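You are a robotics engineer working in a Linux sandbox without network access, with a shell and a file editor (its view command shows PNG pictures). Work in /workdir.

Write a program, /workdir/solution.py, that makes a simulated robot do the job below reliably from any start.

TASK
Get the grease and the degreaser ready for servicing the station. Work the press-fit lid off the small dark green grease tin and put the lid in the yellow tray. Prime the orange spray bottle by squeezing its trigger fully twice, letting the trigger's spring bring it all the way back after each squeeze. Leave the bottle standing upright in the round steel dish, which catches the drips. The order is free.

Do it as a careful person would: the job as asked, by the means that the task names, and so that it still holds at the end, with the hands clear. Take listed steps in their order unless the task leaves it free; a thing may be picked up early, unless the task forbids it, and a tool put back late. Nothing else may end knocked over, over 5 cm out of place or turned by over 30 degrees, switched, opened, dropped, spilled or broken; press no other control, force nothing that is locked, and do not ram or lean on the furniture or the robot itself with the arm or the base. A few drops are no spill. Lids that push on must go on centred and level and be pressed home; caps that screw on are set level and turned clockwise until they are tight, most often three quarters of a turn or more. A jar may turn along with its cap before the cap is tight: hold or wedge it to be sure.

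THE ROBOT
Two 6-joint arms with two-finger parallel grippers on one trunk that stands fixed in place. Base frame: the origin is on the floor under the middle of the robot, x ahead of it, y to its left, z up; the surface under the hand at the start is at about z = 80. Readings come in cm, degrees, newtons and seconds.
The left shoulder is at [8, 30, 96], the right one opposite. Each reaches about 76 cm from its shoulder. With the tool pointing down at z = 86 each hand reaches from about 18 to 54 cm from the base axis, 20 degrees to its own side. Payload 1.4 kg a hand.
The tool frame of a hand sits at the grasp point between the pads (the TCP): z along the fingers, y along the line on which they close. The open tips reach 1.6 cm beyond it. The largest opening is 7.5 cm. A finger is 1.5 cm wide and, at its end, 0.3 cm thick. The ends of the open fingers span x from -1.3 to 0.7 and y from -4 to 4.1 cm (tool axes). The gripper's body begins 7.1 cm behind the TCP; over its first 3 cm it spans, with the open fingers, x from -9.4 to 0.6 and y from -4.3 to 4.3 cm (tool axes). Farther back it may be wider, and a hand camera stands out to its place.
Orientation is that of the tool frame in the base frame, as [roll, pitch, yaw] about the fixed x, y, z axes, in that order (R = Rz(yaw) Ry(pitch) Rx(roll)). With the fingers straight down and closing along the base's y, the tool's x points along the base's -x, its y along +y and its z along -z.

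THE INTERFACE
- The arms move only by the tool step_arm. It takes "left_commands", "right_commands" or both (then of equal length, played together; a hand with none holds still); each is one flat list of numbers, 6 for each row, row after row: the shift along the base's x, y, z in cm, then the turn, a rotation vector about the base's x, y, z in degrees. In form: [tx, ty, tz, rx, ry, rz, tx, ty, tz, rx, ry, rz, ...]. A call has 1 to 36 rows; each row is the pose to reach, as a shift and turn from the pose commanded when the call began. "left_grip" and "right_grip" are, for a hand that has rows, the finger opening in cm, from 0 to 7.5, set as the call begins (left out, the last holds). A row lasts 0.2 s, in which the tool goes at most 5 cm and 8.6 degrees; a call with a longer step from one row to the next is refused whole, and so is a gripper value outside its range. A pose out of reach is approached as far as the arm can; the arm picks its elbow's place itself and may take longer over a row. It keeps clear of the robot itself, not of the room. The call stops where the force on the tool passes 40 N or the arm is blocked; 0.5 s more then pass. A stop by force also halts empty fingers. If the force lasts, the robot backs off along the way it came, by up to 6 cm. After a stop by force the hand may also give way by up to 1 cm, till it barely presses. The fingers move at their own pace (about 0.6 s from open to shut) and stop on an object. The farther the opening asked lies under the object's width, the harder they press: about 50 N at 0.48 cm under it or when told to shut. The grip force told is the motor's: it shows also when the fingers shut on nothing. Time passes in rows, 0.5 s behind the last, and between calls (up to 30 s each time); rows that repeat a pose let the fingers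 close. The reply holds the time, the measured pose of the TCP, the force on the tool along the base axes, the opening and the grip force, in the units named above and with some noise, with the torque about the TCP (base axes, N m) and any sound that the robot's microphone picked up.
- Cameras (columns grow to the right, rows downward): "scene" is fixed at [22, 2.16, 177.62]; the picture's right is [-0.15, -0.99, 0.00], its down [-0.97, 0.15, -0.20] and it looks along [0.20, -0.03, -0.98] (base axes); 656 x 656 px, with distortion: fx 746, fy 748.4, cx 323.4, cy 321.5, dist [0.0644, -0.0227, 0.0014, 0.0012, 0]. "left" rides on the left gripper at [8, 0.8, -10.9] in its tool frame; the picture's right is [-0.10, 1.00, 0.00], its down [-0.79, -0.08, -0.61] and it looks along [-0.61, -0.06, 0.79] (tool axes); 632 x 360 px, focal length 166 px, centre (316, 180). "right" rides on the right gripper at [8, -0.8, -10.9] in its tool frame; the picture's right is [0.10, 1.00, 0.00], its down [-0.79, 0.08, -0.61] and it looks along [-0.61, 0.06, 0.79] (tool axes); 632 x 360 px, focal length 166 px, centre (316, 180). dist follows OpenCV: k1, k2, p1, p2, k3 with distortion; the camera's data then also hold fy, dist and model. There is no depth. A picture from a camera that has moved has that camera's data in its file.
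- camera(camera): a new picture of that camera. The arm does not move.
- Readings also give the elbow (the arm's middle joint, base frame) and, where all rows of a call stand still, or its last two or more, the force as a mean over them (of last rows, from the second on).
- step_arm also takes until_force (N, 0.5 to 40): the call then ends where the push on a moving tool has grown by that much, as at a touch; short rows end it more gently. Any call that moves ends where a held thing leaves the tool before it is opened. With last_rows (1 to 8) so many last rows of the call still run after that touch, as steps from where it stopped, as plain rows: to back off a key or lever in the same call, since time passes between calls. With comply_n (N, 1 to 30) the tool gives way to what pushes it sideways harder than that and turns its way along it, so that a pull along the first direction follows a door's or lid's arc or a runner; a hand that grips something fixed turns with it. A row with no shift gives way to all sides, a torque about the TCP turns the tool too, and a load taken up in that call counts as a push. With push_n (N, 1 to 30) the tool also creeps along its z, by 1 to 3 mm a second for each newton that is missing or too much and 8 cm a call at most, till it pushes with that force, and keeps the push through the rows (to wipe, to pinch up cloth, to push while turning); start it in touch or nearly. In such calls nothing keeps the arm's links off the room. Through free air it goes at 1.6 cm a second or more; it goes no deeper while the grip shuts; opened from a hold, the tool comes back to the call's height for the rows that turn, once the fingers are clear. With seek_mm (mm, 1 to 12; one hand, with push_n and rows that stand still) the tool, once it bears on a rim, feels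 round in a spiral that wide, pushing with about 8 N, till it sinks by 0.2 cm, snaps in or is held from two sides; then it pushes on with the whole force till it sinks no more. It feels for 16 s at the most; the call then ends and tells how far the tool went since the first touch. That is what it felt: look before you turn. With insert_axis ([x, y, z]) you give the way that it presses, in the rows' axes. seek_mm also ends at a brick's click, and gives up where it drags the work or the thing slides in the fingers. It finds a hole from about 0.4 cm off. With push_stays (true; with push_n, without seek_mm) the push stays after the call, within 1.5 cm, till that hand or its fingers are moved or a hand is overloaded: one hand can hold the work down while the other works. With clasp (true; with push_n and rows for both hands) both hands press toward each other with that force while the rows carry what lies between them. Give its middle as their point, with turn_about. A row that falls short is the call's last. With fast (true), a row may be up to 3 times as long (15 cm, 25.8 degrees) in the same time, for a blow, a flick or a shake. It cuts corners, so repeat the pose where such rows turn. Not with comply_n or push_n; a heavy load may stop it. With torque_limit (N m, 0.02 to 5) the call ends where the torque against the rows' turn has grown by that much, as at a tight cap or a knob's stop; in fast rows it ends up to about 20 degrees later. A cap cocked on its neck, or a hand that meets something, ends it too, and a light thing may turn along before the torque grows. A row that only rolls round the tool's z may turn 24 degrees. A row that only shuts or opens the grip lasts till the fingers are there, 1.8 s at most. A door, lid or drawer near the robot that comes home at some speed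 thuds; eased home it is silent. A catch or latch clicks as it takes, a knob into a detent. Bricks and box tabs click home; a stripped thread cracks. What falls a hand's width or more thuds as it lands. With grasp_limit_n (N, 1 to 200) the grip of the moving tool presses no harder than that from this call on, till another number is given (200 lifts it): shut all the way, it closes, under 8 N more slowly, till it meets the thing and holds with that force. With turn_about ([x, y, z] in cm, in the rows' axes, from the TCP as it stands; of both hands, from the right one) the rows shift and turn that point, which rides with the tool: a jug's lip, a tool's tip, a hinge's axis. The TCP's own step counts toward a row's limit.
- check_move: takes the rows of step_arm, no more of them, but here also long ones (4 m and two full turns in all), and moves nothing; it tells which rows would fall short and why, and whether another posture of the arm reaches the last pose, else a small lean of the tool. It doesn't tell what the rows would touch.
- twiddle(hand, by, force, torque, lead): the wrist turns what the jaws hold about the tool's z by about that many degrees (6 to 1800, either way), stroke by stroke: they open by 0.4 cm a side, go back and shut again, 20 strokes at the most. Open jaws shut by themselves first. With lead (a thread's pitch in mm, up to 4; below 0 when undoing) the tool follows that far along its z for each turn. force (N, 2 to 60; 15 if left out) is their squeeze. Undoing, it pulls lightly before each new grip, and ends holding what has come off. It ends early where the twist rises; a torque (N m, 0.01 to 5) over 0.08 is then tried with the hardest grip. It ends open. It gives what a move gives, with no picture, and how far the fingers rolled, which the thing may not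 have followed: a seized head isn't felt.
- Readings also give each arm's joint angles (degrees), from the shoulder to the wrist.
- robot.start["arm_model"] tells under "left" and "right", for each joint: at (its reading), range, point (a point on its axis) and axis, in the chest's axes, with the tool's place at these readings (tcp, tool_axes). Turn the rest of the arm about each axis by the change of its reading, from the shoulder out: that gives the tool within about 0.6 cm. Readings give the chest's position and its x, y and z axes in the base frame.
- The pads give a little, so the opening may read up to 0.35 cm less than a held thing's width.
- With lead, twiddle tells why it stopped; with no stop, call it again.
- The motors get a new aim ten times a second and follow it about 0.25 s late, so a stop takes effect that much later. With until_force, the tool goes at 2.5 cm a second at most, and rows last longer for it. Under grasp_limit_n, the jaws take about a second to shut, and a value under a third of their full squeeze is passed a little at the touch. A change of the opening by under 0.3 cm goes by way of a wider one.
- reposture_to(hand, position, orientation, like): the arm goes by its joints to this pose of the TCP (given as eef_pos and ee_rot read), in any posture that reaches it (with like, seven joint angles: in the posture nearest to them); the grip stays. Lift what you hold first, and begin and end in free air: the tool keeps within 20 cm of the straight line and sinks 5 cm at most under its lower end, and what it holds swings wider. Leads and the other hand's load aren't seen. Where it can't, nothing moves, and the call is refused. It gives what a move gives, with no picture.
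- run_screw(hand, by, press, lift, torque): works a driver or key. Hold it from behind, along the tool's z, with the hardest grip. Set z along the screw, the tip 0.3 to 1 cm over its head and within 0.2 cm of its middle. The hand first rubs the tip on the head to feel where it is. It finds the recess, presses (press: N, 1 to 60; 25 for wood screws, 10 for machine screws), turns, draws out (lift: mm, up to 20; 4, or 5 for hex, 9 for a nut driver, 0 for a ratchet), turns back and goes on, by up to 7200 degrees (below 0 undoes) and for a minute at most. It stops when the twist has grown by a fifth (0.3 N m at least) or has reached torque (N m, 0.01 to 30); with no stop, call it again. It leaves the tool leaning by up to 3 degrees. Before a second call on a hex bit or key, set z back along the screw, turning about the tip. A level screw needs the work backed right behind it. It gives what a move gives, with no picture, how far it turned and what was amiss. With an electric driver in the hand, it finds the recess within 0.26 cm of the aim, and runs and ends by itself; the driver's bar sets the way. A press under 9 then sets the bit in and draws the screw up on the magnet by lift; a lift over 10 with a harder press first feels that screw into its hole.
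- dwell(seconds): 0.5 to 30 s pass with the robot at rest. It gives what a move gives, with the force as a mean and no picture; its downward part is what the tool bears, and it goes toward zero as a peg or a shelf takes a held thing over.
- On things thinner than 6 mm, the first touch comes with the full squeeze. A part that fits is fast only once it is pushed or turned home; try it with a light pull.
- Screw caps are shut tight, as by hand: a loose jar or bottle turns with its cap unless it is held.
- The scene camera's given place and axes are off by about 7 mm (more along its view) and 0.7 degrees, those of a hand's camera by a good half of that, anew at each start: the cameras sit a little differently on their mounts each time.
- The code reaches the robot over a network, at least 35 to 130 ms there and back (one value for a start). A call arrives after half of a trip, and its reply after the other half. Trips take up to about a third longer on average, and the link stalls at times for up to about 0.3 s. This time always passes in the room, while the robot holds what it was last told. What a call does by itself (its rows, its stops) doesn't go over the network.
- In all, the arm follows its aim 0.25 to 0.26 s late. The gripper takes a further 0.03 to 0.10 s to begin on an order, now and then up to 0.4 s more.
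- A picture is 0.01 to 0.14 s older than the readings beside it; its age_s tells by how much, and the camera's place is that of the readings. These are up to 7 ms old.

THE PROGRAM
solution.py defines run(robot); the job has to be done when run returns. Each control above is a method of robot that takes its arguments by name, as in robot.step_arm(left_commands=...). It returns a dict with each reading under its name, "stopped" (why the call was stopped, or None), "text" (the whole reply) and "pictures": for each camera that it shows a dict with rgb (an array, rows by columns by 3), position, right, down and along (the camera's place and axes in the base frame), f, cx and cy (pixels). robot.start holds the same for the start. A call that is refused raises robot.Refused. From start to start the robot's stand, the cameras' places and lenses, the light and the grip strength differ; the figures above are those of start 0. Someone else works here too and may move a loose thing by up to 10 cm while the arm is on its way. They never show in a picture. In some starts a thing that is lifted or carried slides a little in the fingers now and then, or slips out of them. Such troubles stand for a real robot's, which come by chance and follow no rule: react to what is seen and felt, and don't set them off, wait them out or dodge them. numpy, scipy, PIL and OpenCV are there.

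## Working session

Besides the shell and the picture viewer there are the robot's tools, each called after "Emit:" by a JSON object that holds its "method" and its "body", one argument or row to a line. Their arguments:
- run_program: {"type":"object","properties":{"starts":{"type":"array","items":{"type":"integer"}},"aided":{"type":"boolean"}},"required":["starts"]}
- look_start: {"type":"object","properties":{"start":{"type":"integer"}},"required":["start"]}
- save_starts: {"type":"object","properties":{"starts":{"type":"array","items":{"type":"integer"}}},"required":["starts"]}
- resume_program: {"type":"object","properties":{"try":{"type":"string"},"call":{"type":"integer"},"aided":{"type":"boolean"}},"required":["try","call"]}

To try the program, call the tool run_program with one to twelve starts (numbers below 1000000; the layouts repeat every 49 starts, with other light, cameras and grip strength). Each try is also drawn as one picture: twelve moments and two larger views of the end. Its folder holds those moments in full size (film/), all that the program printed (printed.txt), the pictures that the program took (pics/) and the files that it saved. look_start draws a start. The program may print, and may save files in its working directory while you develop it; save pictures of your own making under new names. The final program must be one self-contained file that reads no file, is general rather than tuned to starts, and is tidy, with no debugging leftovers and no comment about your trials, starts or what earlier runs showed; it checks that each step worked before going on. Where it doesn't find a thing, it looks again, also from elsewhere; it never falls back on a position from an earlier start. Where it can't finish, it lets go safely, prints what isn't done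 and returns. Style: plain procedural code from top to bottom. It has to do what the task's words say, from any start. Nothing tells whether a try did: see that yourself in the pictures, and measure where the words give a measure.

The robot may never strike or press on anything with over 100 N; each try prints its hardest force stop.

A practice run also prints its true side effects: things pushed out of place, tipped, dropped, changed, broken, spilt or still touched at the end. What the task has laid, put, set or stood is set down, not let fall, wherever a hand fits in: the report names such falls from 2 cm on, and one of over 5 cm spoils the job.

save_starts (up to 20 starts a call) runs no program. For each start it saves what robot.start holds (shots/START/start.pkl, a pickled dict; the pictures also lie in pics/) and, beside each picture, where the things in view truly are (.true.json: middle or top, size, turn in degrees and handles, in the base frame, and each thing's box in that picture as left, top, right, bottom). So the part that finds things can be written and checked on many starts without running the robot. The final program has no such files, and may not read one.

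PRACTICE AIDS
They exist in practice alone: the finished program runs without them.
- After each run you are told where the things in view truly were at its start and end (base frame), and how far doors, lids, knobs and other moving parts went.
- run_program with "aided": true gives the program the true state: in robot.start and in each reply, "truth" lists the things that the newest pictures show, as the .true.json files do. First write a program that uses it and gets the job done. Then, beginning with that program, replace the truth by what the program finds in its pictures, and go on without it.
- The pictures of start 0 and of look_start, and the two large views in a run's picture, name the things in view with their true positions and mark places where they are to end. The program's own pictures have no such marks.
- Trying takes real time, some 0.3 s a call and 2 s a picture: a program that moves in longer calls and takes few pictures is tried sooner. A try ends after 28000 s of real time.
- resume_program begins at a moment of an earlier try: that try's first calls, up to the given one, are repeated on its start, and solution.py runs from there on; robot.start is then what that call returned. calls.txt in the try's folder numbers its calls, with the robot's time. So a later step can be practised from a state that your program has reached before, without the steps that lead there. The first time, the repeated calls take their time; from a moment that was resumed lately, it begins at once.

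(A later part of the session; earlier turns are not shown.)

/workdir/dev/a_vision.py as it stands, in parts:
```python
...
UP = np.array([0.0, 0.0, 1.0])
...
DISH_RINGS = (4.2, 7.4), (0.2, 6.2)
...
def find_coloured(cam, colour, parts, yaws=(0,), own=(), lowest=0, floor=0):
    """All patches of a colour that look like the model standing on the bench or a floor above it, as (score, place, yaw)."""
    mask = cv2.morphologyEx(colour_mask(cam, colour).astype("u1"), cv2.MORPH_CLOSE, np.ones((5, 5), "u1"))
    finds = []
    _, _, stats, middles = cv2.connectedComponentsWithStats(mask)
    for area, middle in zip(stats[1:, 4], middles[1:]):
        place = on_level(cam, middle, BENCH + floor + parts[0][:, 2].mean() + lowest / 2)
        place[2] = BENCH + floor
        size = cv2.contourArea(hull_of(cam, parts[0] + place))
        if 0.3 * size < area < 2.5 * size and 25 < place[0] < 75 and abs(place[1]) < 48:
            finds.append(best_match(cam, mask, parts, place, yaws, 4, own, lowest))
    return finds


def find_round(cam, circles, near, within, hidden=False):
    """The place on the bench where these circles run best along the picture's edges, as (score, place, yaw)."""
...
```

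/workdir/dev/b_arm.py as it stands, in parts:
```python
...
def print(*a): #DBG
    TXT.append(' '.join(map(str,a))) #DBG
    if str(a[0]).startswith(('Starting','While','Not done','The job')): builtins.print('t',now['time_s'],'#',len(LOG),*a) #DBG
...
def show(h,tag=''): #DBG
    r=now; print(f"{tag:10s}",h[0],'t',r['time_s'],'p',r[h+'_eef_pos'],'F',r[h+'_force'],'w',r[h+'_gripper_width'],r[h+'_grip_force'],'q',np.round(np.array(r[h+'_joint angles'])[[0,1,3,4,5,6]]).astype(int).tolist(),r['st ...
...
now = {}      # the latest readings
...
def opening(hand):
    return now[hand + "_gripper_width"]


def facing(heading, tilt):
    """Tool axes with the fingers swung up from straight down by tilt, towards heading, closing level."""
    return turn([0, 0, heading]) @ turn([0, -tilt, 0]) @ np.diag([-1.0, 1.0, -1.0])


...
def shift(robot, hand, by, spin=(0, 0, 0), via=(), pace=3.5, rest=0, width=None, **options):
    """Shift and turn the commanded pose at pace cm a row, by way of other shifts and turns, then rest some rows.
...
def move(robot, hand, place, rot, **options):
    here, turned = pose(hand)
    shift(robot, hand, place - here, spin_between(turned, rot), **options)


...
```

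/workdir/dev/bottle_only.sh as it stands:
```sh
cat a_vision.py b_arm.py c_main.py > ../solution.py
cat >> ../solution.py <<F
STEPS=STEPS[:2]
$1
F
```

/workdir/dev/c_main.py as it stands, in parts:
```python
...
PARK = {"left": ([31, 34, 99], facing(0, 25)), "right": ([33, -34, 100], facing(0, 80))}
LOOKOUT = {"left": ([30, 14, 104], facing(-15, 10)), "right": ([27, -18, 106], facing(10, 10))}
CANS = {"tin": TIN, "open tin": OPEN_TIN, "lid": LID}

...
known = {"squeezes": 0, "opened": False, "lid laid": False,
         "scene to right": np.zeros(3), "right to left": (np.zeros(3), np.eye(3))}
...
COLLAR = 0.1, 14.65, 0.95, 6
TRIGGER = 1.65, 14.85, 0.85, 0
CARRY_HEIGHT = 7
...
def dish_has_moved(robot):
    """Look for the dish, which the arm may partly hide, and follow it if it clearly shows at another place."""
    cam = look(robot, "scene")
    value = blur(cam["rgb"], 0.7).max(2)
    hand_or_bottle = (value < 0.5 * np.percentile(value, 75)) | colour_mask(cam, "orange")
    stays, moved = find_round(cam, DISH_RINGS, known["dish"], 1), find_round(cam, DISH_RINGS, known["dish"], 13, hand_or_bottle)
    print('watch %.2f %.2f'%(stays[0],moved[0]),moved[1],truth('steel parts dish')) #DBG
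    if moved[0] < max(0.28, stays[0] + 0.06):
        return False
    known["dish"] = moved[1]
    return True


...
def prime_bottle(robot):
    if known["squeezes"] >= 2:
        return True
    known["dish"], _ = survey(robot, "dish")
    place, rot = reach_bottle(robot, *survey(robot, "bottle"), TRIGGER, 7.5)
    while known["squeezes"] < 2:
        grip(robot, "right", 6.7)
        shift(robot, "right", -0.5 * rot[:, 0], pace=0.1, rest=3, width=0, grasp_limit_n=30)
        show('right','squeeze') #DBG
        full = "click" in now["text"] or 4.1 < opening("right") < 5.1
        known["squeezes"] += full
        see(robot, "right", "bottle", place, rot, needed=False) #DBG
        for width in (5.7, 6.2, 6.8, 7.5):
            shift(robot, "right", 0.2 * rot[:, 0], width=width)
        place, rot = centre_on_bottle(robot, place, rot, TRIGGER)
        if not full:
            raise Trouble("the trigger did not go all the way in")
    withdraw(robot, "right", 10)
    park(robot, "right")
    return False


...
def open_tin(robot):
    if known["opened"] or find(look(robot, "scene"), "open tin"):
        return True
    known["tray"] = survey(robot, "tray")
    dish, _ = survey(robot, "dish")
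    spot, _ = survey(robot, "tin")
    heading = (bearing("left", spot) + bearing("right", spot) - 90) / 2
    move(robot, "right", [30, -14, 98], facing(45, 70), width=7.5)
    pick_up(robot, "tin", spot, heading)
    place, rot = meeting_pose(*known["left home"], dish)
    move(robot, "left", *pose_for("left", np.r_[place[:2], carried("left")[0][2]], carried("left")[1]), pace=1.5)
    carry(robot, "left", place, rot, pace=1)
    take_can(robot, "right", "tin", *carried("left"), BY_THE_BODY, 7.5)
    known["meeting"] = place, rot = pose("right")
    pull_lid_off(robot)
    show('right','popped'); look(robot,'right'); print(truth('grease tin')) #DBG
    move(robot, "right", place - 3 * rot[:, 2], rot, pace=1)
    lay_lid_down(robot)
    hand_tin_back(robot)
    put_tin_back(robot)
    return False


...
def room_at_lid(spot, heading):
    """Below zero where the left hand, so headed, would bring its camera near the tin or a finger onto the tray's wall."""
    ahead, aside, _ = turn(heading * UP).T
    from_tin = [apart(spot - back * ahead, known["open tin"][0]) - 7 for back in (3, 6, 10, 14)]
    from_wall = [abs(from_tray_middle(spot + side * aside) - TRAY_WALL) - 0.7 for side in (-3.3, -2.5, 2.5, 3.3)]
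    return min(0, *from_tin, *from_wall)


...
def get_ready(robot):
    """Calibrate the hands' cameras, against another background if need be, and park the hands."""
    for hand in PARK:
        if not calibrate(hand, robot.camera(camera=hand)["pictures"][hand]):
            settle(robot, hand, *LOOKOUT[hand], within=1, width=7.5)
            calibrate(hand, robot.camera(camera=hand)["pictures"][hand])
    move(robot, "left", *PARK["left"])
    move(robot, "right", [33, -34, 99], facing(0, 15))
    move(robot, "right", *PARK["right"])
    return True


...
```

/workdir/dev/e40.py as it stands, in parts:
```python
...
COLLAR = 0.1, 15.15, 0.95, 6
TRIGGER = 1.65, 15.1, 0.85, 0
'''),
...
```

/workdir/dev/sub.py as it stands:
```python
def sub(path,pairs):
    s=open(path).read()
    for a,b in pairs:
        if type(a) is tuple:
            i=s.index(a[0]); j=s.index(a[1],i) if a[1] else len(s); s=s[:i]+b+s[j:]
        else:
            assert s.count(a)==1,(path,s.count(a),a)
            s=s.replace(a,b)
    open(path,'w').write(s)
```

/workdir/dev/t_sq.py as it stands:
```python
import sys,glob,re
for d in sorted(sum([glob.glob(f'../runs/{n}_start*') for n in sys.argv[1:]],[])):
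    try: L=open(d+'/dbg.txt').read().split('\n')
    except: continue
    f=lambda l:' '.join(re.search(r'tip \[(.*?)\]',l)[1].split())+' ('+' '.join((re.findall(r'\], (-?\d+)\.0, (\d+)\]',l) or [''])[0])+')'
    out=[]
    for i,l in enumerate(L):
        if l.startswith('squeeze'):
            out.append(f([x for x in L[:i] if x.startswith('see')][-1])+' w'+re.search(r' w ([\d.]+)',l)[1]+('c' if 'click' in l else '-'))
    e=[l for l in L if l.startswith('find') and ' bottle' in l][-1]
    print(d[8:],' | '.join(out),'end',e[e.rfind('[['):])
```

```bash
cd /workdir/dev; for f in a_vision b_arm c_main; do cp $f.py ${f}_047.py; done; python - <<'E'
from sub import sub
sub('c_main.py',[
("TRIGGER = 1.65, 14.85, 0.85, 0","TRIGGER = 1.65, 15.1, 0.85, 0"),
('''        shift(robot, "right", -0.5 * rot[:, 0], pace=0.1, rest=3, width=0, grasp_limit_n=30)
        show('right','squeeze') #DBG
        full = "click" in now["text"] or 4.1 < opening("right") < 5.1
        known["squeezes"] += full
''','''        try:
            shift(robot, "right", -0.5 * rot[:, 0], pace=0.1, rest=3, width=0, grasp_limit_n=30)
        finally:  # a full stroke counts even if the finger then slides off the trigger
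            full = "click" in now["text"] or 4.1 < opening("right") < 5.1
            known["squeezes"] += full
        show('right','squeeze') #DBG
'''),
('''    stays, moved = find_round(cam, DISH_RINGS, known["dish"], 1), find_round(cam, DISH_RINGS, known["dish"], 13, hand_or_bottle)
''','''    stays = find_round(cam, DISH_RINGS, known["dish"], 1)
    moved = find_round(cam, DISH_RINGS, known["dish"], 13, hand_or_bottle)
'''),
('"""Below zero where the left hand, so headed, would bring its camera near the tin or a finger onto the tray\'s wall."""',
 '"""Below zero where the left hand, so headed, would have its camera at the tin or a finger on the tray\'s wall."""'),
('''CANS = {''','''FACING_THE_TIN = [30, -14, 98], facing(45, 70)
CANS = {'''),
('move(robot, "right", [30, -14, 98], facing(45, 70), width=7.5)','move(robot, "right", *FACING_THE_TIN, width=7.5)'),
('move(robot, "right", [33, -34, 99], facing(0, 15))','move(robot, "right", PARK["right"][0] - UP, facing(0, 15))'),
])
sub('a_vision.py',[
('"""All patches of a colour that look like the model standing on the bench or a floor above it, as (score, place, yaw)."""',
 '"""The (score, place, yaw) of each patch of a colour like the model, standing on the bench or a floor above it."""'),
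])
E
cat a_vision.py b_arm.py c_main.py | grep -v '#DBG' > final.py; awk 'length>120{print FILENAME": "FNR": "length}' final.py; wc final.py
python - <<'E'
import ast,re
src=open('/workdir/dev/final.py').read(); t=ast.parse(src)
names=[n.name for n in t.body if isinstance(n,(ast.FunctionDef,ast.ClassDef))]+[x.id for n in t.body if isinstance(n,ast.Assign) for tg in n.targets for x in ast.walk(tg) if isinstance(x,ast.Name)]
for n in names:
    if len(re.findall(r'\b'+n+r'\b',src))<2: print('unused',n)
for f in [n for n in ast.walk(t) if isinstance(n,ast.FunctionDef)]:
    st={x.id for x in ast.walk(f) if isinstance(x,ast.Name) and isinstance(x.ctx,ast.Store)}|{a.arg for a in f.args.args}
    ld={x.id for x in ast.walk(f) if isinstance(x,ast.Name) and isinstance(x.ctx,ast.Load)}
    if st-ld-{'_'}: print(f.name,st-ld-{'_'})
print(set(re.findall(r'known\["([^"]+)"\]',src)))
E
sh bottle_only.sh ""; tail -3 ../solution.py
```

```text
 1099  6588 49083 final.py
{'right to left', 'tilt', 'dish', 'scene to right', 'empty lag', 'squeezes', 'left home', 'bench for left', 'lid laid', 'tray', 'meeting', 'bottle', 'open tin', 'opened'}
    dump() #DBG
STEPS=STEPS[:2]
```

Emit:
{"method": "run_program", "body": {
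  "starts": [131,127,28,106,120,115]
}}

```text
start 131: the program ran to its end; ended at 113 s after 101 calls; force stops 0; side effects: none; picture: runs/048_start131/film.png
truly, at the start (base frame, cm): grease tin middle [53.2, 9.0, 82.5], turned -90.0 degrees; degreaser bottle trigger middle [50.2, -1.1, 98.0], turned to -0.0 degrees (shut 0.0, open 20.0); degreaser bottle middle [50.2, -4.2, 91.2], turned -90.0 degrees; parts dish top [53.0, -21.0, 81.4], turned -90.0 degrees; reject tray middle [51.0, 23.0, 80.6], turned -90.0 degrees; steel parts dish middle [53.0, -21.0, 82.1], turned -90.0 degrees; grease tin lid middle [53.2, 9.0, 84.8], turned -90.0 degrees; spare end cap middle [71.5, 28.7, 80.7], turned -90.0 degrees; wide-bore cylinder body middle [71.6, 35.5, 81.5], turned 82.0 degrees; spare end cap middle [71.5, 23.7, 80.7], turned -90.0 degrees; wide-bore cylinder body middle [71.4, 40.4, 81.5], turned -136.0 degrees; wide-bore cylinder body middle [71.5, 45.7, 81.5], turned 46.0 degrees; upper coils middle [76.5, 29.9, 81.7], slid to 0.0 (shut 0.0, open 0.8); upper coils middle [76.5, 27.5, 81.7], slid to 0.0 (shut 0.0, open 0.8); coil spring middle [76.5, 29.9, 80.9], turned 153.0 degrees; coil spring middle [76.5, 27.5, 80.9], turned -12.0 degrees
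truly, at the end (base frame, cm): grease tin middle [53.2, 9.0, 82.5], turned -90.0 degrees; degreaser bottle trigger middle [53.1, -17.7, 99.4], turned to -0.0 degrees (shut 0.0, open 20.0); degreaser bottle middle [53.0, -20.8, 92.6], turned -93.0 degrees; parts dish top [53.0, -21.0, 81.4], turned -90.0 degrees; reject tray middle [51.0, 23.0, 80.6], turned -90.0 degrees; steel parts dish middle [53.0, -21.0, 82.1], turned -90.0 degrees; grease tin lid middle [53.2, 9.0, 84.8], turned -90.0 degrees; wide-bore cylinder body middle [71.6, 35.5, 81.5], turned 82.0 degrees; wide-bore cylinder body middle [71.4, 40.4, 81.5], turned -136.0 degrees; spare end cap middle [71.5, 28.7, 80.7], turned -90.0 degrees
truly, parts that move: degreaser bottle trigger turns from 0 (shut) to 20 (open) degrees: -0 at the start, -0 to 20 on the way, -0 at the end; upper coils slides from 0 (shut) to 8 (open) mm: 0 at the start, 0 to 0 on the way, 0 at the end; spring feeder slide slides from 0 (shut) to 66 (open) mm: 0 at the start, 0 to 0 on the way, 0 at the end
t 112.6 # 34 The job is done.

start 127: the program ran to its end; ended at 110 s after 99 calls; force stops 0; side effects: none; picture: runs/048_start127/film.png
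truly, at the start (base frame, cm): grease tin middle [53.2, 9.0, 82.5], turned -90.0 degrees; degreaser bottle trigger middle [50.2, -1.1, 98.0], turned to -0.0 degrees (shut 0.0, open 20.0); degreaser bottle middle [50.2, -4.2, 91.2], turned -90.0 degrees; parts dish top [53.0, -21.0, 81.4], turned -90.0 degrees; reject tray middle [51.0, 23.0, 80.6], turned -90.0 degrees; steel parts dish middle [53.0, -21.0, 82.1], turned -90.0 degrees; grease tin lid middle [53.2, 9.0, 84.8], turned -90.0 degrees; spare end cap middle [71.5, 28.7, 80.7], turned -90.0 degrees; wide-bore cylinder body middle [71.6, 35.5, 81.5], turned 82.0 degrees; spare end cap middle [71.5, 23.7, 80.7], turned -90.0 degrees; wide-bore cylinder body middle [71.4, 40.4, 81.5], turned -136.0 degrees; wide-bore cylinder body middle [71.5, 45.7, 81.5], turned 46.0 degrees; upper coils middle [76.5, 29.9, 81.7], slid to 0.0 (shut 0.0, open 0.8); upper coils middle [76.5, 27.5, 81.7], slid to 0.0 (shut 0.0, open 0.8); coil spring middle [76.5, 29.9, 80.9], turned 153.0 degrees; coil spring middle [76.5, 27.5, 80.9], turned -12.0 degrees
truly, at the end (base frame, cm): grease tin middle [53.2, 9.0, 82.5], turned -90.0 degrees; degreaser bottle trigger middle [53.1, -15.7, 99.4], turned to -0.0 degrees (shut 0.0, open 20.0); degreaser bottle middle [53.1, -18.8, 92.6], turned -90.0 degrees; parts dish top [53.0, -21.0, 81.4], turned -90.0 degrees; reject tray middle [51.0, 23.0, 80.6], turned -90.0 degrees; steel parts dish middle [53.0, -21.0, 82.1], turned -90.0 degrees; grease tin lid middle [53.2, 9.0, 84.8], turned -90.0 degrees; wide-bore cylinder body middle [71.6, 35.5, 81.5], turned 82.0 degrees; wide-bore cylinder body middle [71.4, 40.4, 81.5], turned -136.0 degrees; spare end cap middle [71.5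, 28.7, 80.7], turned -90.0 degrees
truly, parts that move: degreaser bottle trigger turns from 0 (shut) to 20 (open) degrees: -0 at the start, -0 to 20 on the way, -0 at the end; upper coils slides from 0 (shut) to 8 (open) mm: 0 at the start, 0 to 0 on the way, 0 at the end; spring feeder slide slides from 0 (shut) to 66 (open) mm: 0 at the start, 0 to 0 on the way, 0 at the end
t 109.4 # 34 The job is done.

start 28: the program ran to its end; ended at 116 s after 98 calls; force stops 0; side effects: none; picture: runs/048_start28/film.png
truly, at the start (base frame, cm): grease tin middle [53.2, 14.0, 82.5], turned -90.0 degrees; degreaser bottle trigger middle [50.2, 3.9, 98.0], turned to -0.0 degrees (shut 0.0, open 20.0); degreaser bottle middle [50.2, 0.8, 91.2], turned -90.0 degrees; parts dish top [53.0, -16.0, 81.4], turned -90.0 degrees; reject tray middle [51.0, 28.0, 80.6], turned -90.0 degrees; steel parts dish middle [53.0, -16.0, 82.1], turned -90.0 degrees; grease tin lid middle [53.2, 14.0, 84.8], turned -90.0 degrees; spare end cap middle [71.5, 28.7, 80.7], turned -90.0 degrees; spare end cap middle [71.5, 33.7, 80.7], turned -90.0 degrees; wide-bore cylinder body middle [71.6, 40.5, 81.5], turned 82.0 degrees; wide-bore cylinder body middle [71.4, 45.4, 81.5], turned -136.0 degrees; upper coils middle [76.2, 27.5, 81.7], slid to 0.0 (shut 0.0, open 0.8); coil spring middle [76.2, 27.5, 80.9], turned 76.0 degrees; upper coils middle [76.5, 32.5, 81.7], slid to 0.0 (shut 0.0, open 0.8); upper coils middle [76.7, 30.0, 81.7], slid to 0.0 (shut 0.0, open 0.8); coil spring middle [76.5, 32.5, 80.9], turned -12.0 degrees
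truly, at the end (base frame, cm): grease tin middle [53.2, 14.0, 82.5], turned -90.0 degrees; degreaser bottle trigger middle [53.5, -12.9, 99.4], turned to -0.0 degrees (shut 0.0, open 20.0); degreaser bottle middle [53.4, -16.0, 92.6], turned -91.0 degrees; parts dish top [53.0, -16.0, 81.4], turned -90.0 degrees; reject tray middle [51.0, 28.0, 80.6], turned -90.0 degrees; grease tin lid middle [53.2, 14.0, 84.8], turned -90.0 degrees; steel parts dish middle [53.0, -16.0, 82.1], turned -90.0 degrees; spare end cap middle [71.5, 33.7, 80.7], turned -90.0 degrees
truly, parts that move: degreaser bottle trigger turns from 0 (shut) to 20 (open) degrees: -0 at the start, -0 to 20 on the way, -0 at the end; upper coils slides from 0 (shut) to 8 (open) mm: 0 at the start, 0 to 0 on the way, 0 at the end; spring feeder slide slides from 0 (shut) to 66 (open) mm: 0 at the start, 0 to 0 on the way, 0 at the end
t 115.7 # 36 The job is done.

start 106: the program ran to its end; ended at 112 s after 97 calls; force stops 0; side effects: none; picture: runs/048_start106/film.png
truly, at the start (base frame, cm): grease tin middle [48.2, 4.0, 82.5], turned -90.0 degrees; degreaser bottle trigger middle [45.2, -6.1, 98.0], turned to -0.0 degrees (shut 0.0, open 20.0); degreaser bottle middle [45.2, -9.2, 91.2], turned -90.0 degrees; parts dish top [48.0, -26.0, 81.4], turned -90.0 degrees; steel parts dish middle [48.0, -26.0, 82.1], turned -90.0 degrees; reject tray middle [46.0, 18.0, 80.6], turned -90.0 degrees; wide-bore cylinder body middle [66.6, 30.5, 81.5], turned 82.0 degrees; grease tin lid middle [48.2, 4.0, 84.8], turned -90.0 degrees; wide-bore cylinder body middle [66.4, 35.4, 81.5], turned -136.0 degrees; spare end cap middle [66.5, 23.7, 80.7], turned -90.0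 degrees; wide-bore cylinder body middle [66.5, 40.7, 81.5], turned 46.0 degrees; spare end cap middle [66.5, 18.7, 80.7], turned -90.0 degrees; wide-bore cylinder body middle [66.5, 45.3, 81.5], turned -99.0 degrees; upper coils middle [71.5, 24.9, 81.7], slid to 0.0 (shut 0.0, open 0.8); coil spring middle [71.5, 24.9, 80.9], turned 153.0 degrees; upper coils middle [71.5, 22.5, 81.7], slid to 0.0 (shut 0.0, open 0.8)
truly, at the end (base frame, cm): grease tin middle [48.2, 4.0, 82.5], turned -90.0 degrees; degreaser bottle trigger middle [47.3, -22.2, 99.4], turned to -0.0 degrees (shut 0.0, open 20.0); degreaser bottle middle [47.8, -25.3, 92.6], turned -81.0 degrees; steel parts dish middle [48.0, -26.0, 82.1], turned -90.0 degrees; reject tray middle [46.0, 18.0, 80.6], turned -90.0 degrees; grease tin lid middle [48.2, 4.0, 84.8], turned -90.0 degrees; wide-bore cylinder body middle [66.4, 35.4, 81.5], turned -136.0 degrees; wide-bore cylinder body middle [66.6, 30.5, 81.5], turned 82.0 degrees; spare end cap middle [66.5, 23.7, 80.7], turned -90.0 degrees; spare end cap middle [66.5, 18.7, 80.7], turned -90.0 degrees; narrow-bore cylinder body middle [71.5, 35.6, 81.5], turned 164.0 degrees; narrow-bore cylinder body middle [71.6, 30.3, 81.5], turned -42.0 degrees; narrow-bore cylinder body middle [71.7, 40.5, 81.5], turned -116.0 degrees; tray of empty bodies middle [71.5, 38.0, 80.6], turned -90.0 degrees; upper coils middle [71.5, 24.9, 81.7], slid to 0.0 (shut 0.0, open 0.8)
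truly, parts that move: degreaser bottle trigger turns from 0 (shut) to 20 (open) degrees: -0 at the start, -0 to 20 on the way, -0 at the end; upper coils slides from 0 (shut) to 8 (open) mm: 0 at the start, 0 to 0 on the way, 0 at the end; spring feeder slide slides from 0 (shut) to 66 (open) mm: 0 at the start, 0 to 0 on the way, 0 at the end
t 111.1 # 34 The job is done.

start 120: the program ran to its end; ended at 105 s after 94 calls; force stops 0; side effects: none; picture: runs/048_start120/film.png
truly, at the start (base frame, cm): grease tin middle [53.2, 14.0, 82.5], turned -90.0 degrees; degreaser bottle trigger middle [50.2, 3.9, 98.0], turned to -0.0 degrees (shut 0.0, open 20.0); degreaser bottle middle [50.2, 0.8, 91.2], turned -90.0 degrees; parts dish top [53.0, -16.0, 81.4], turned -90.0 degrees; reject tray middle [51.0, 28.0, 80.6], turned -90.0 degrees; steel parts dish middle [53.0, -16.0, 82.1], turned -90.0 degrees; grease tin lid middle [53.2, 14.0, 84.8], turned -90.0 degrees; spare end cap middle [71.5, 28.7, 80.7], turned -90.0 degrees; spare end cap middle [71.5, 33.7, 80.7], turned -90.0 degrees; wide-bore cylinder body middle [71.6, 40.5, 81.5], turned 82.0 degrees; wide-bore cylinder body middle [71.4, 45.4, 81.5], turned -136.0 degrees; upper coils middle [76.2, 27.5, 81.7], slid to 0.0 (shut 0.0, open 0.8); coil spring middle [76.2, 27.5, 80.9], turned 76.0 degrees; upper coils middle [76.5, 32.5, 81.7], slid to 0.0 (shut 0.0, open 0.8); upper coils middle [76.7, 30.0, 81.7], slid to 0.0 (shut 0.0, open 0.8); coil spring middle [76.5, 32.5, 80.9], turned -12.0 degrees
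truly, at the end (base frame, cm): grease tin middle [53.2, 14.0, 82.5], turned -90.0 degrees; degreaser bottle trigger middle [53.3, -11.2, 99.4], turned to -0.0 degrees (shut 0.0, open 20.0); degreaser bottle middle [53.4, -14.2, 92.6], turned -88.0 degrees; parts dish top [53.0, -16.0, 81.4], turned -90.0 degrees; reject tray middle [51.0, 28.0, 80.6], turned -90.0 degrees; grease tin lid middle [53.2, 14.0, 84.8], turned -90.0 degrees; steel parts dish middle [53.0, -16.0, 82.1], turned -90.0 degrees; spare end cap middle [71.5, 33.7, 80.7], turned -90.0 degrees; spare end cap middle [71.5, 28.7, 80.7], turned -90.0 degrees; wide-bore cylinder body middle [71.6, 40.5, 81.5], turned 82.0 degrees
truly, parts that move: degreaser bottle trigger turns from 0 (shut) to 20 (open) degrees: -0 at the start, -0 to 20 on the way, -0 at the end; upper coils slides from 0 (shut) to 8 (open) mm: 0 at the start, 0 to 0 on the way, 0 at the end; spring feeder slide slides from 0 (shut) to 66 (open) mm: 0 at the start, 0 to 0 on the way, 0 at the end
t 104.8 # 36 The job is done.

start 115: the program ran to its end; ended at 110 s after 102 calls; force stops 0; side effects: none; picture: runs/048_start115/film.png
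truly, at the start (base frame, cm): grease tin middle [53.2, 9.0, 82.5], turned -90.0 degrees; degreaser bottle trigger middle [50.2, -1.1, 98.0], turned to -0.0 degrees (shut 0.0, open 20.0); degreaser bottle middle [50.2, -4.2, 91.2], turned -90.0 degrees; parts dish top [53.0, -21.0, 81.4], turned -90.0 degrees; reject tray middle [51.0, 23.0, 80.6], turned -90.0 degrees; steel parts dish middle [53.0, -21.0, 82.1], turned -90.0 degrees; grease tin lid middle [53.2, 9.0, 84.8], turned -90.0 degrees; spare end cap middle [71.5, 28.7, 80.7], turned -90.0 degrees; wide-bore cylinder body middle [71.6, 35.5, 81.5], turned 82.0 degrees; spare end cap middle [71.5, 23.7, 80.7], turned -90.0 degrees; wide-bore cylinder body middle [71.4, 40.4, 81.5], turned -136.0 degrees; wide-bore cylinder body middle [71.5, 45.7, 81.5], turned 46.0 degrees; upper coils middle [76.5, 27.5, 81.7], slid to 0.0 (shut 0.0, open 0.8); coil spring middle [76.5, 29.9, 80.9], turned 153.0 degrees; coil spring middle [76.5, 27.5, 80.9], turned -12.0 degrees; upper coils middle [76.2, 22.5, 81.7], slid to 0.0 (shut 0.0, open 0.8)
truly, at the end (base frame, cm): grease tin middle [53.2, 9.0, 82.5], turned -90.0 degrees; degreaser bottle trigger middle [50.6, -17.0, 99.4], turned to -0.0 degrees (shut 0.0, open 20.0); degreaser bottle middle [51.4, -20.0, 92.6], turned -76.0 degrees; parts dish top [53.0, -21.0, 81.4], turned -90.0 degrees; reject tray middle [51.0, 23.0, 80.6], turned -90.0 degrees; steel parts dish middle [53.0, -21.0, 82.1], turned -90.0 degrees; grease tin lid middle [53.2, 9.0, 84.8], turned -90.0 degrees; wide-bore cylinder body middle [71.6, 35.5, 81.5], turned 82.0 degrees; wide-bore cylinder body middle [71.4, 40.4, 81.5], turned -136.0 degrees; spare end cap middle [71.5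, 28.7, 80.7], turned -90.0 degrees
truly, parts that move: degreaser bottle trigger turns from 0 (shut) to 20 (open) degrees: -0 at the start, -0 to 20 on the way, -0 at the end; upper coils slides from 0 (shut) to 8 (open) mm: 0 at the start, 0 to 0 on the way, 0 at the end; spring feeder slide slides from 0 (shut) to 66 (open) mm: 0 at the start, 0 to 0 on the way, 0 at the end
t 110.0 # 34 The job is done.
```

```bash
cd /workdir/dev; python t_sq.py 048 2>&1 | cut -c1-200; grep -E '^see#.* bottle|^squeeze|^find.* bottle' ../runs/048_start115/dbg.txt | cut -c1-170;  grep -E '^see#.* bottle|^squeeze|^find.* bottle' ../runs/048_start106/dbg.txt | cut -c1-170 | tail -14
```

```text
048_start106 1.67 -0.92 15.07 () w5.18c | 1.63 -1.29 15.06 () w5.15c end  
048_start115 1.65 -0.75 15.08 () w5.16c | 1.56 -1.16 15.09 () w5.09c end  
048_start120 1.71 -0.81 15.08 () w4.76c | 1.73 -0.99 15.21 () w4.83c end  
048_start127 1.94 -0.76 15.09 () w4.64c | 1.73 -0.8 14.79 () w4.3c end  
048_start131 1.68 -0.85 15.02 () w4.45c | 1.64 -0.77 15.01 () w4.54c end  
048_start28 1.65 -0.69 14.94 () w4.52c | 1.74 -0.85 15.1 () w4.93c end  
find#1 bottle 0.90 [49.47 -5.98 80.  ] 88 0.36 [51.71 22.9  80.  ] 86 
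find#2 bottle 0.90 [49.53 -5.99 80.  ] 90 0.36 [51.72 22.89 80.  ] 86 
see#3 t 12.3 r bottle [50.55 -5.38 79.86] [-0.03  0.22] 90 | 0.73 d 1.2 tip [-0.39 11.05 15.71] w 4.2  
see#4 t 19.8 r bottle [50.19 -5.22 79.93] [2.23 0.23] 90 | 0.74 d 0.4 tip [ 0.03  3.14 14.97] w 4.2  
see#5 t 22.7 r bottle [50.09 -5.16 79.97] [3.29 0.38] 90 | 0.75 d 0.1 tip [ 0.06  1.55 14.86] w 4.2  
see#6 t 24.9 r bottle [50.02 -5.19 80.02] [3.71 0.53] 90 | 0.69 d 0.1 tip [ 0.2   0.12 14.78] w 4.2  
see#7 t 26.3 r bottle [50.02 -5.18 80.01] [4.29 0.51] 90 | 0.69 d 0.0 tip [ 0.15 -0.75 14.73] w 4.2  
see#8 t 29.0 r bottle [50.03 -5.18 80.02] [3.64 0.84] 90 | 0.67 d 0.1 tip [-0.01 -0.92 14.57] w 3.23  
see#9 t 33.5 r bottle [49.45 -5.59 86.28] [6.55 2.51] 91 | 0.68 d 0.1 tip [-0.01 -0.73 14.53] w 3.23  
see#11 t 37.7 r bottle [ 52.3  -21.08  87.82] [ 3.9 -2.4] 89 | 0.71 d 0.2 tip [-0.02 -0.98 14.6 ] w 3.23  
see#13 t 43.6 r bottle [ 51.97 -21.84  81.27] [5.17 0.2 ] 91 | 0.66 d 0.5 tip [-0.02 -1.09 14.64] w 3.23  
see#14 t 46.2 r bottle [ 51.84 -21.77  81.21] [4.78 0.83] 91 | 0.61 d 0.2 tip [-0.07 -1.3  14.69] w 3.63  
see#15 t 48.0 r bottle [ 51.93 -21.84  81.19] [3.89 0.82] 91 | 0.62 d 0.1 tip [ 0.02 -1.42 14.66] w 4.2  
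find#17 bottle 0.36 [51.72 22.89 80.  ] 86 0.84 [ 51.14 -22.55  81.4 ] 99 
find#19 bottle 0.37 [51.71 22.89 80.  ] 86 0.85 [ 51.12 -22.53  81.4 ] 99 
find#20 bottle 0.34 [51.61 20.69 80.  ] 263 0.83 [ 51.15 -22.55  81.4 ] 99 
see#21 t 64.6 r bottle [ 52.84 -22.21  81.05] [-0.23  0.35] 99 | 0.76 d 1.3 tip [ 2.07 11.31 15.62] w 7.5  
see#22 t 72.3 r bottle [ 52.39 -22.07  81.15] [0.97 0.39] 99 | 0.67 d 0.5 tip [ 1.42  3.05 14.75] w 7.5  
see#23 t 75.0 r bottle [ 52.25 -21.96  81.12] [1.76 0.46] 99 | 0.61 d 0.2 tip [ 1.52  1.63 15.14] w 7.5  
see#24 t 78.7 r bottle [ 52.03 -22.    81.2 ] [2.8  0.82] 99 | 0.58 d 0.2 tip [ 1.61  0.3  14.8 ] w 7.5  
see#25 t 81.1 r bottle [ 51.94 -22.05  81.21] [3.52 0.93] 99 | 0.56 d 0.1 tip [ 1.65 -0.75 15.08] w 7.5  
squeeze    r t 84.8 p [51.93, -20.74, 96.27] F [-1.9, -0.1, 1.5] w 5.16 26.5 q [13, 14, 144, -67, 94, -1]  ['heard: click']
see#26 t 84.8 r bottle [ 51.83 -21.61  81.24] [3.89 0.31] 99 | 0.75 d 0.6 tip [ 0.92 -0.81 15.09] w 5.16  
see#27 t 89.9 r bottle [ 51.76 -21.38  81.18] [2.66 0.77] 99 | 0.52 d 0.8 tip [ 1.16 -1.15 15.1 ] w 7.46  
see#28 t 91.3 r bottle [ 51.84 -21.34  81.19] [2.28 0.55] 99 | 0.57 d 0.1 tip [ 1.56 -1.16 15.09] w 7.46  
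squeeze    r t 95.5 p [51.87, -20.16, 96.04] F [-1.1, -0.1, 0.3] w 5.09 26.6 q [14, 14, 144, -66, 95, -1]  ['heard: click']
see#29 t 95.5 r bottle [ 51.52 -20.84  81.33] [ 3.95 -0.26] 99 | 0.71 d 0.6 tip [ 0.84 -1.06 14.76] w 5.09  
see#30 t 100.2 r bottle [ 51.59 -20.71  81.17] [2.4  0.65] 99 | 0.55 d 0.7 tip [ 1.16 -1.32 15.1 ] w 7.5  
see#31 t 102.1 r bottle [ 51.67 -20.67  81.19] [1.85 0.36] 99 | 0.55 d 0.1 tip [ 1.78 -1.33 15.1 ] w 7.5  
find#33 bottle 0.34 [51.61 20.69 80.  ] 263 0.82 [ 50.57 -21.53  81.4 ] 101 
see#21 t 64.7 r bottle [ 48.95 -27.24  80.11] [ 1.12 -0.69] 95 | 0.80 d 1.5 tip [-1.49 12.09 17.3 ] w 7.49  
see#22 t 70.8 r bottle [ 48.69 -27.63  80.37] [2.64 0.05] 95 | 0.67 d 0.5 tip [ 1.87  3.28 14.72] w 7.49  
see#23 t 74.6 r bottle [ 48.55 -27.89  80.44] [3.49 0.17] 95 | 0.64 d 0.3 tip [ 1.84  1.47 15.43] w 7.49  
see#24 t 77.0 r bottle [ 48.47 -27.9   80.49] [4.01 0.2 ] 95 | 0.60 d 0.1 tip [ 1.62  0.38 15.14] w 7.49  
see#25 t 78.8 r bottle [ 48.52 -27.89  80.54] [3.8 0.1] 95 | 0.57 d 0.1 tip [ 1.67 -0.92 15.07] w 7.49  
squeeze    r t 83.5 p [48.8, -26.63, 95.61] F [-0.9, 0.1, 0.3] w 5.18 25.6 q [4, 7, 153, -68, 88, -1]  ['heard: click']
see#26 t 83.5 r bottle [ 48.21 -27.41  80.61] [ 5.34 -0.16] 95 | 0.70 d 0.6 tip [ 0.9  -0.86 15.06] w 5.18  
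see#27 t 88.8 r bottle [ 48.27 -26.97  80.5 ] [ 3.14 -0.05] 95 | 0.47 d 1.0 tip [ 1.12 -1.34 15.1 ] w 7.51  
see#28 t 90.4 r bottle [ 48.36 -27.    80.52] [2.89 0.01] 95 | 0.51 d 0.1 tip [ 1.63 -1.29 15.06] w 7.51  
squeeze    r t 95.2 p [48.75, -25.95, 95.55] F [-0.7, 0.6, -0.6] w 5.15 26.2 q [6, 7, 153, -68, 91, -1]  ['heard: click']
see#29 t 95.2 r bottle [ 47.98 -26.49  80.65] [ 4.81 -1.02] 95 | 0.66 d 0.6 tip [ 0.85 -1.19 14.96] w 5.15  
see#30 t 101.1 r bottle [ 47.95 -26.07  80.55] [4.23 0.12] 95 | 0.48 d 1.0 tip [ 0.84 -1.26 14.98] w 7.46  
see#31 t 103.0 r bottle [ 48.18 -26.06  80.49] [ 2.88 -0.1 ] 95 | 0.48 d 0.2 tip [ 1.69 -1.35 14.97] w 7.46  
find#33 bottle 0.30 [47.08 19.41 80.  ] 225 0.79 [ 50.07 -27.51  81.4 ] 101 
```

```bash
cd /workdir/dev; cat a_vision.py b_arm.py c_main.py | grep -v '#DBG' > ../solution.py; cp ../solution.py final_049.py; python -c "import ast;ast.parse(open('/workdir/solution.py').read())"; grep -nE 'DBG|truth|pickle|open\(|LOG|dump|show\(' ../solution.py; sed -n '360,385p' ../solution.py; grep -n 'print' ../solution.py
```

```text
            score += cv2.filter2D(part, -1, band * wave / band.sum()) / 2
    score *= np.hypot(x - near[0], y - near[1]) < within
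    best = np.unravel_index(score.argmax(), score.shape)
    return score[best], np.array([x[best], y[best], BENCH]), 0.0


# Arms and hand cameras

now = {}      # the latest readings
aims = {}     # each hand's commanded pose
mounts = {}   # each hand camera's place and axes in its tool frame
cargo = {}    # the name of the thing that each hand holds
hold = {}     # that thing's pose in the tool frame


class Trouble(Exception):
    """A step did not work."""


def pose(hand):
    return (np.array(now[hand + "_eef_pos"], float),
            Rotation.from_euler("xyz", now[hand + "_ee_rot"], degrees=True).as_matrix())


def opening(hand):
    return now[hand + "_gripper_width"]
1060:            print("While letting go:", why)
1070:            print("Starting a step anew:", why)
1099:    print("Not done: " + "; ".join(undone) if undone else "The job is done.")
```

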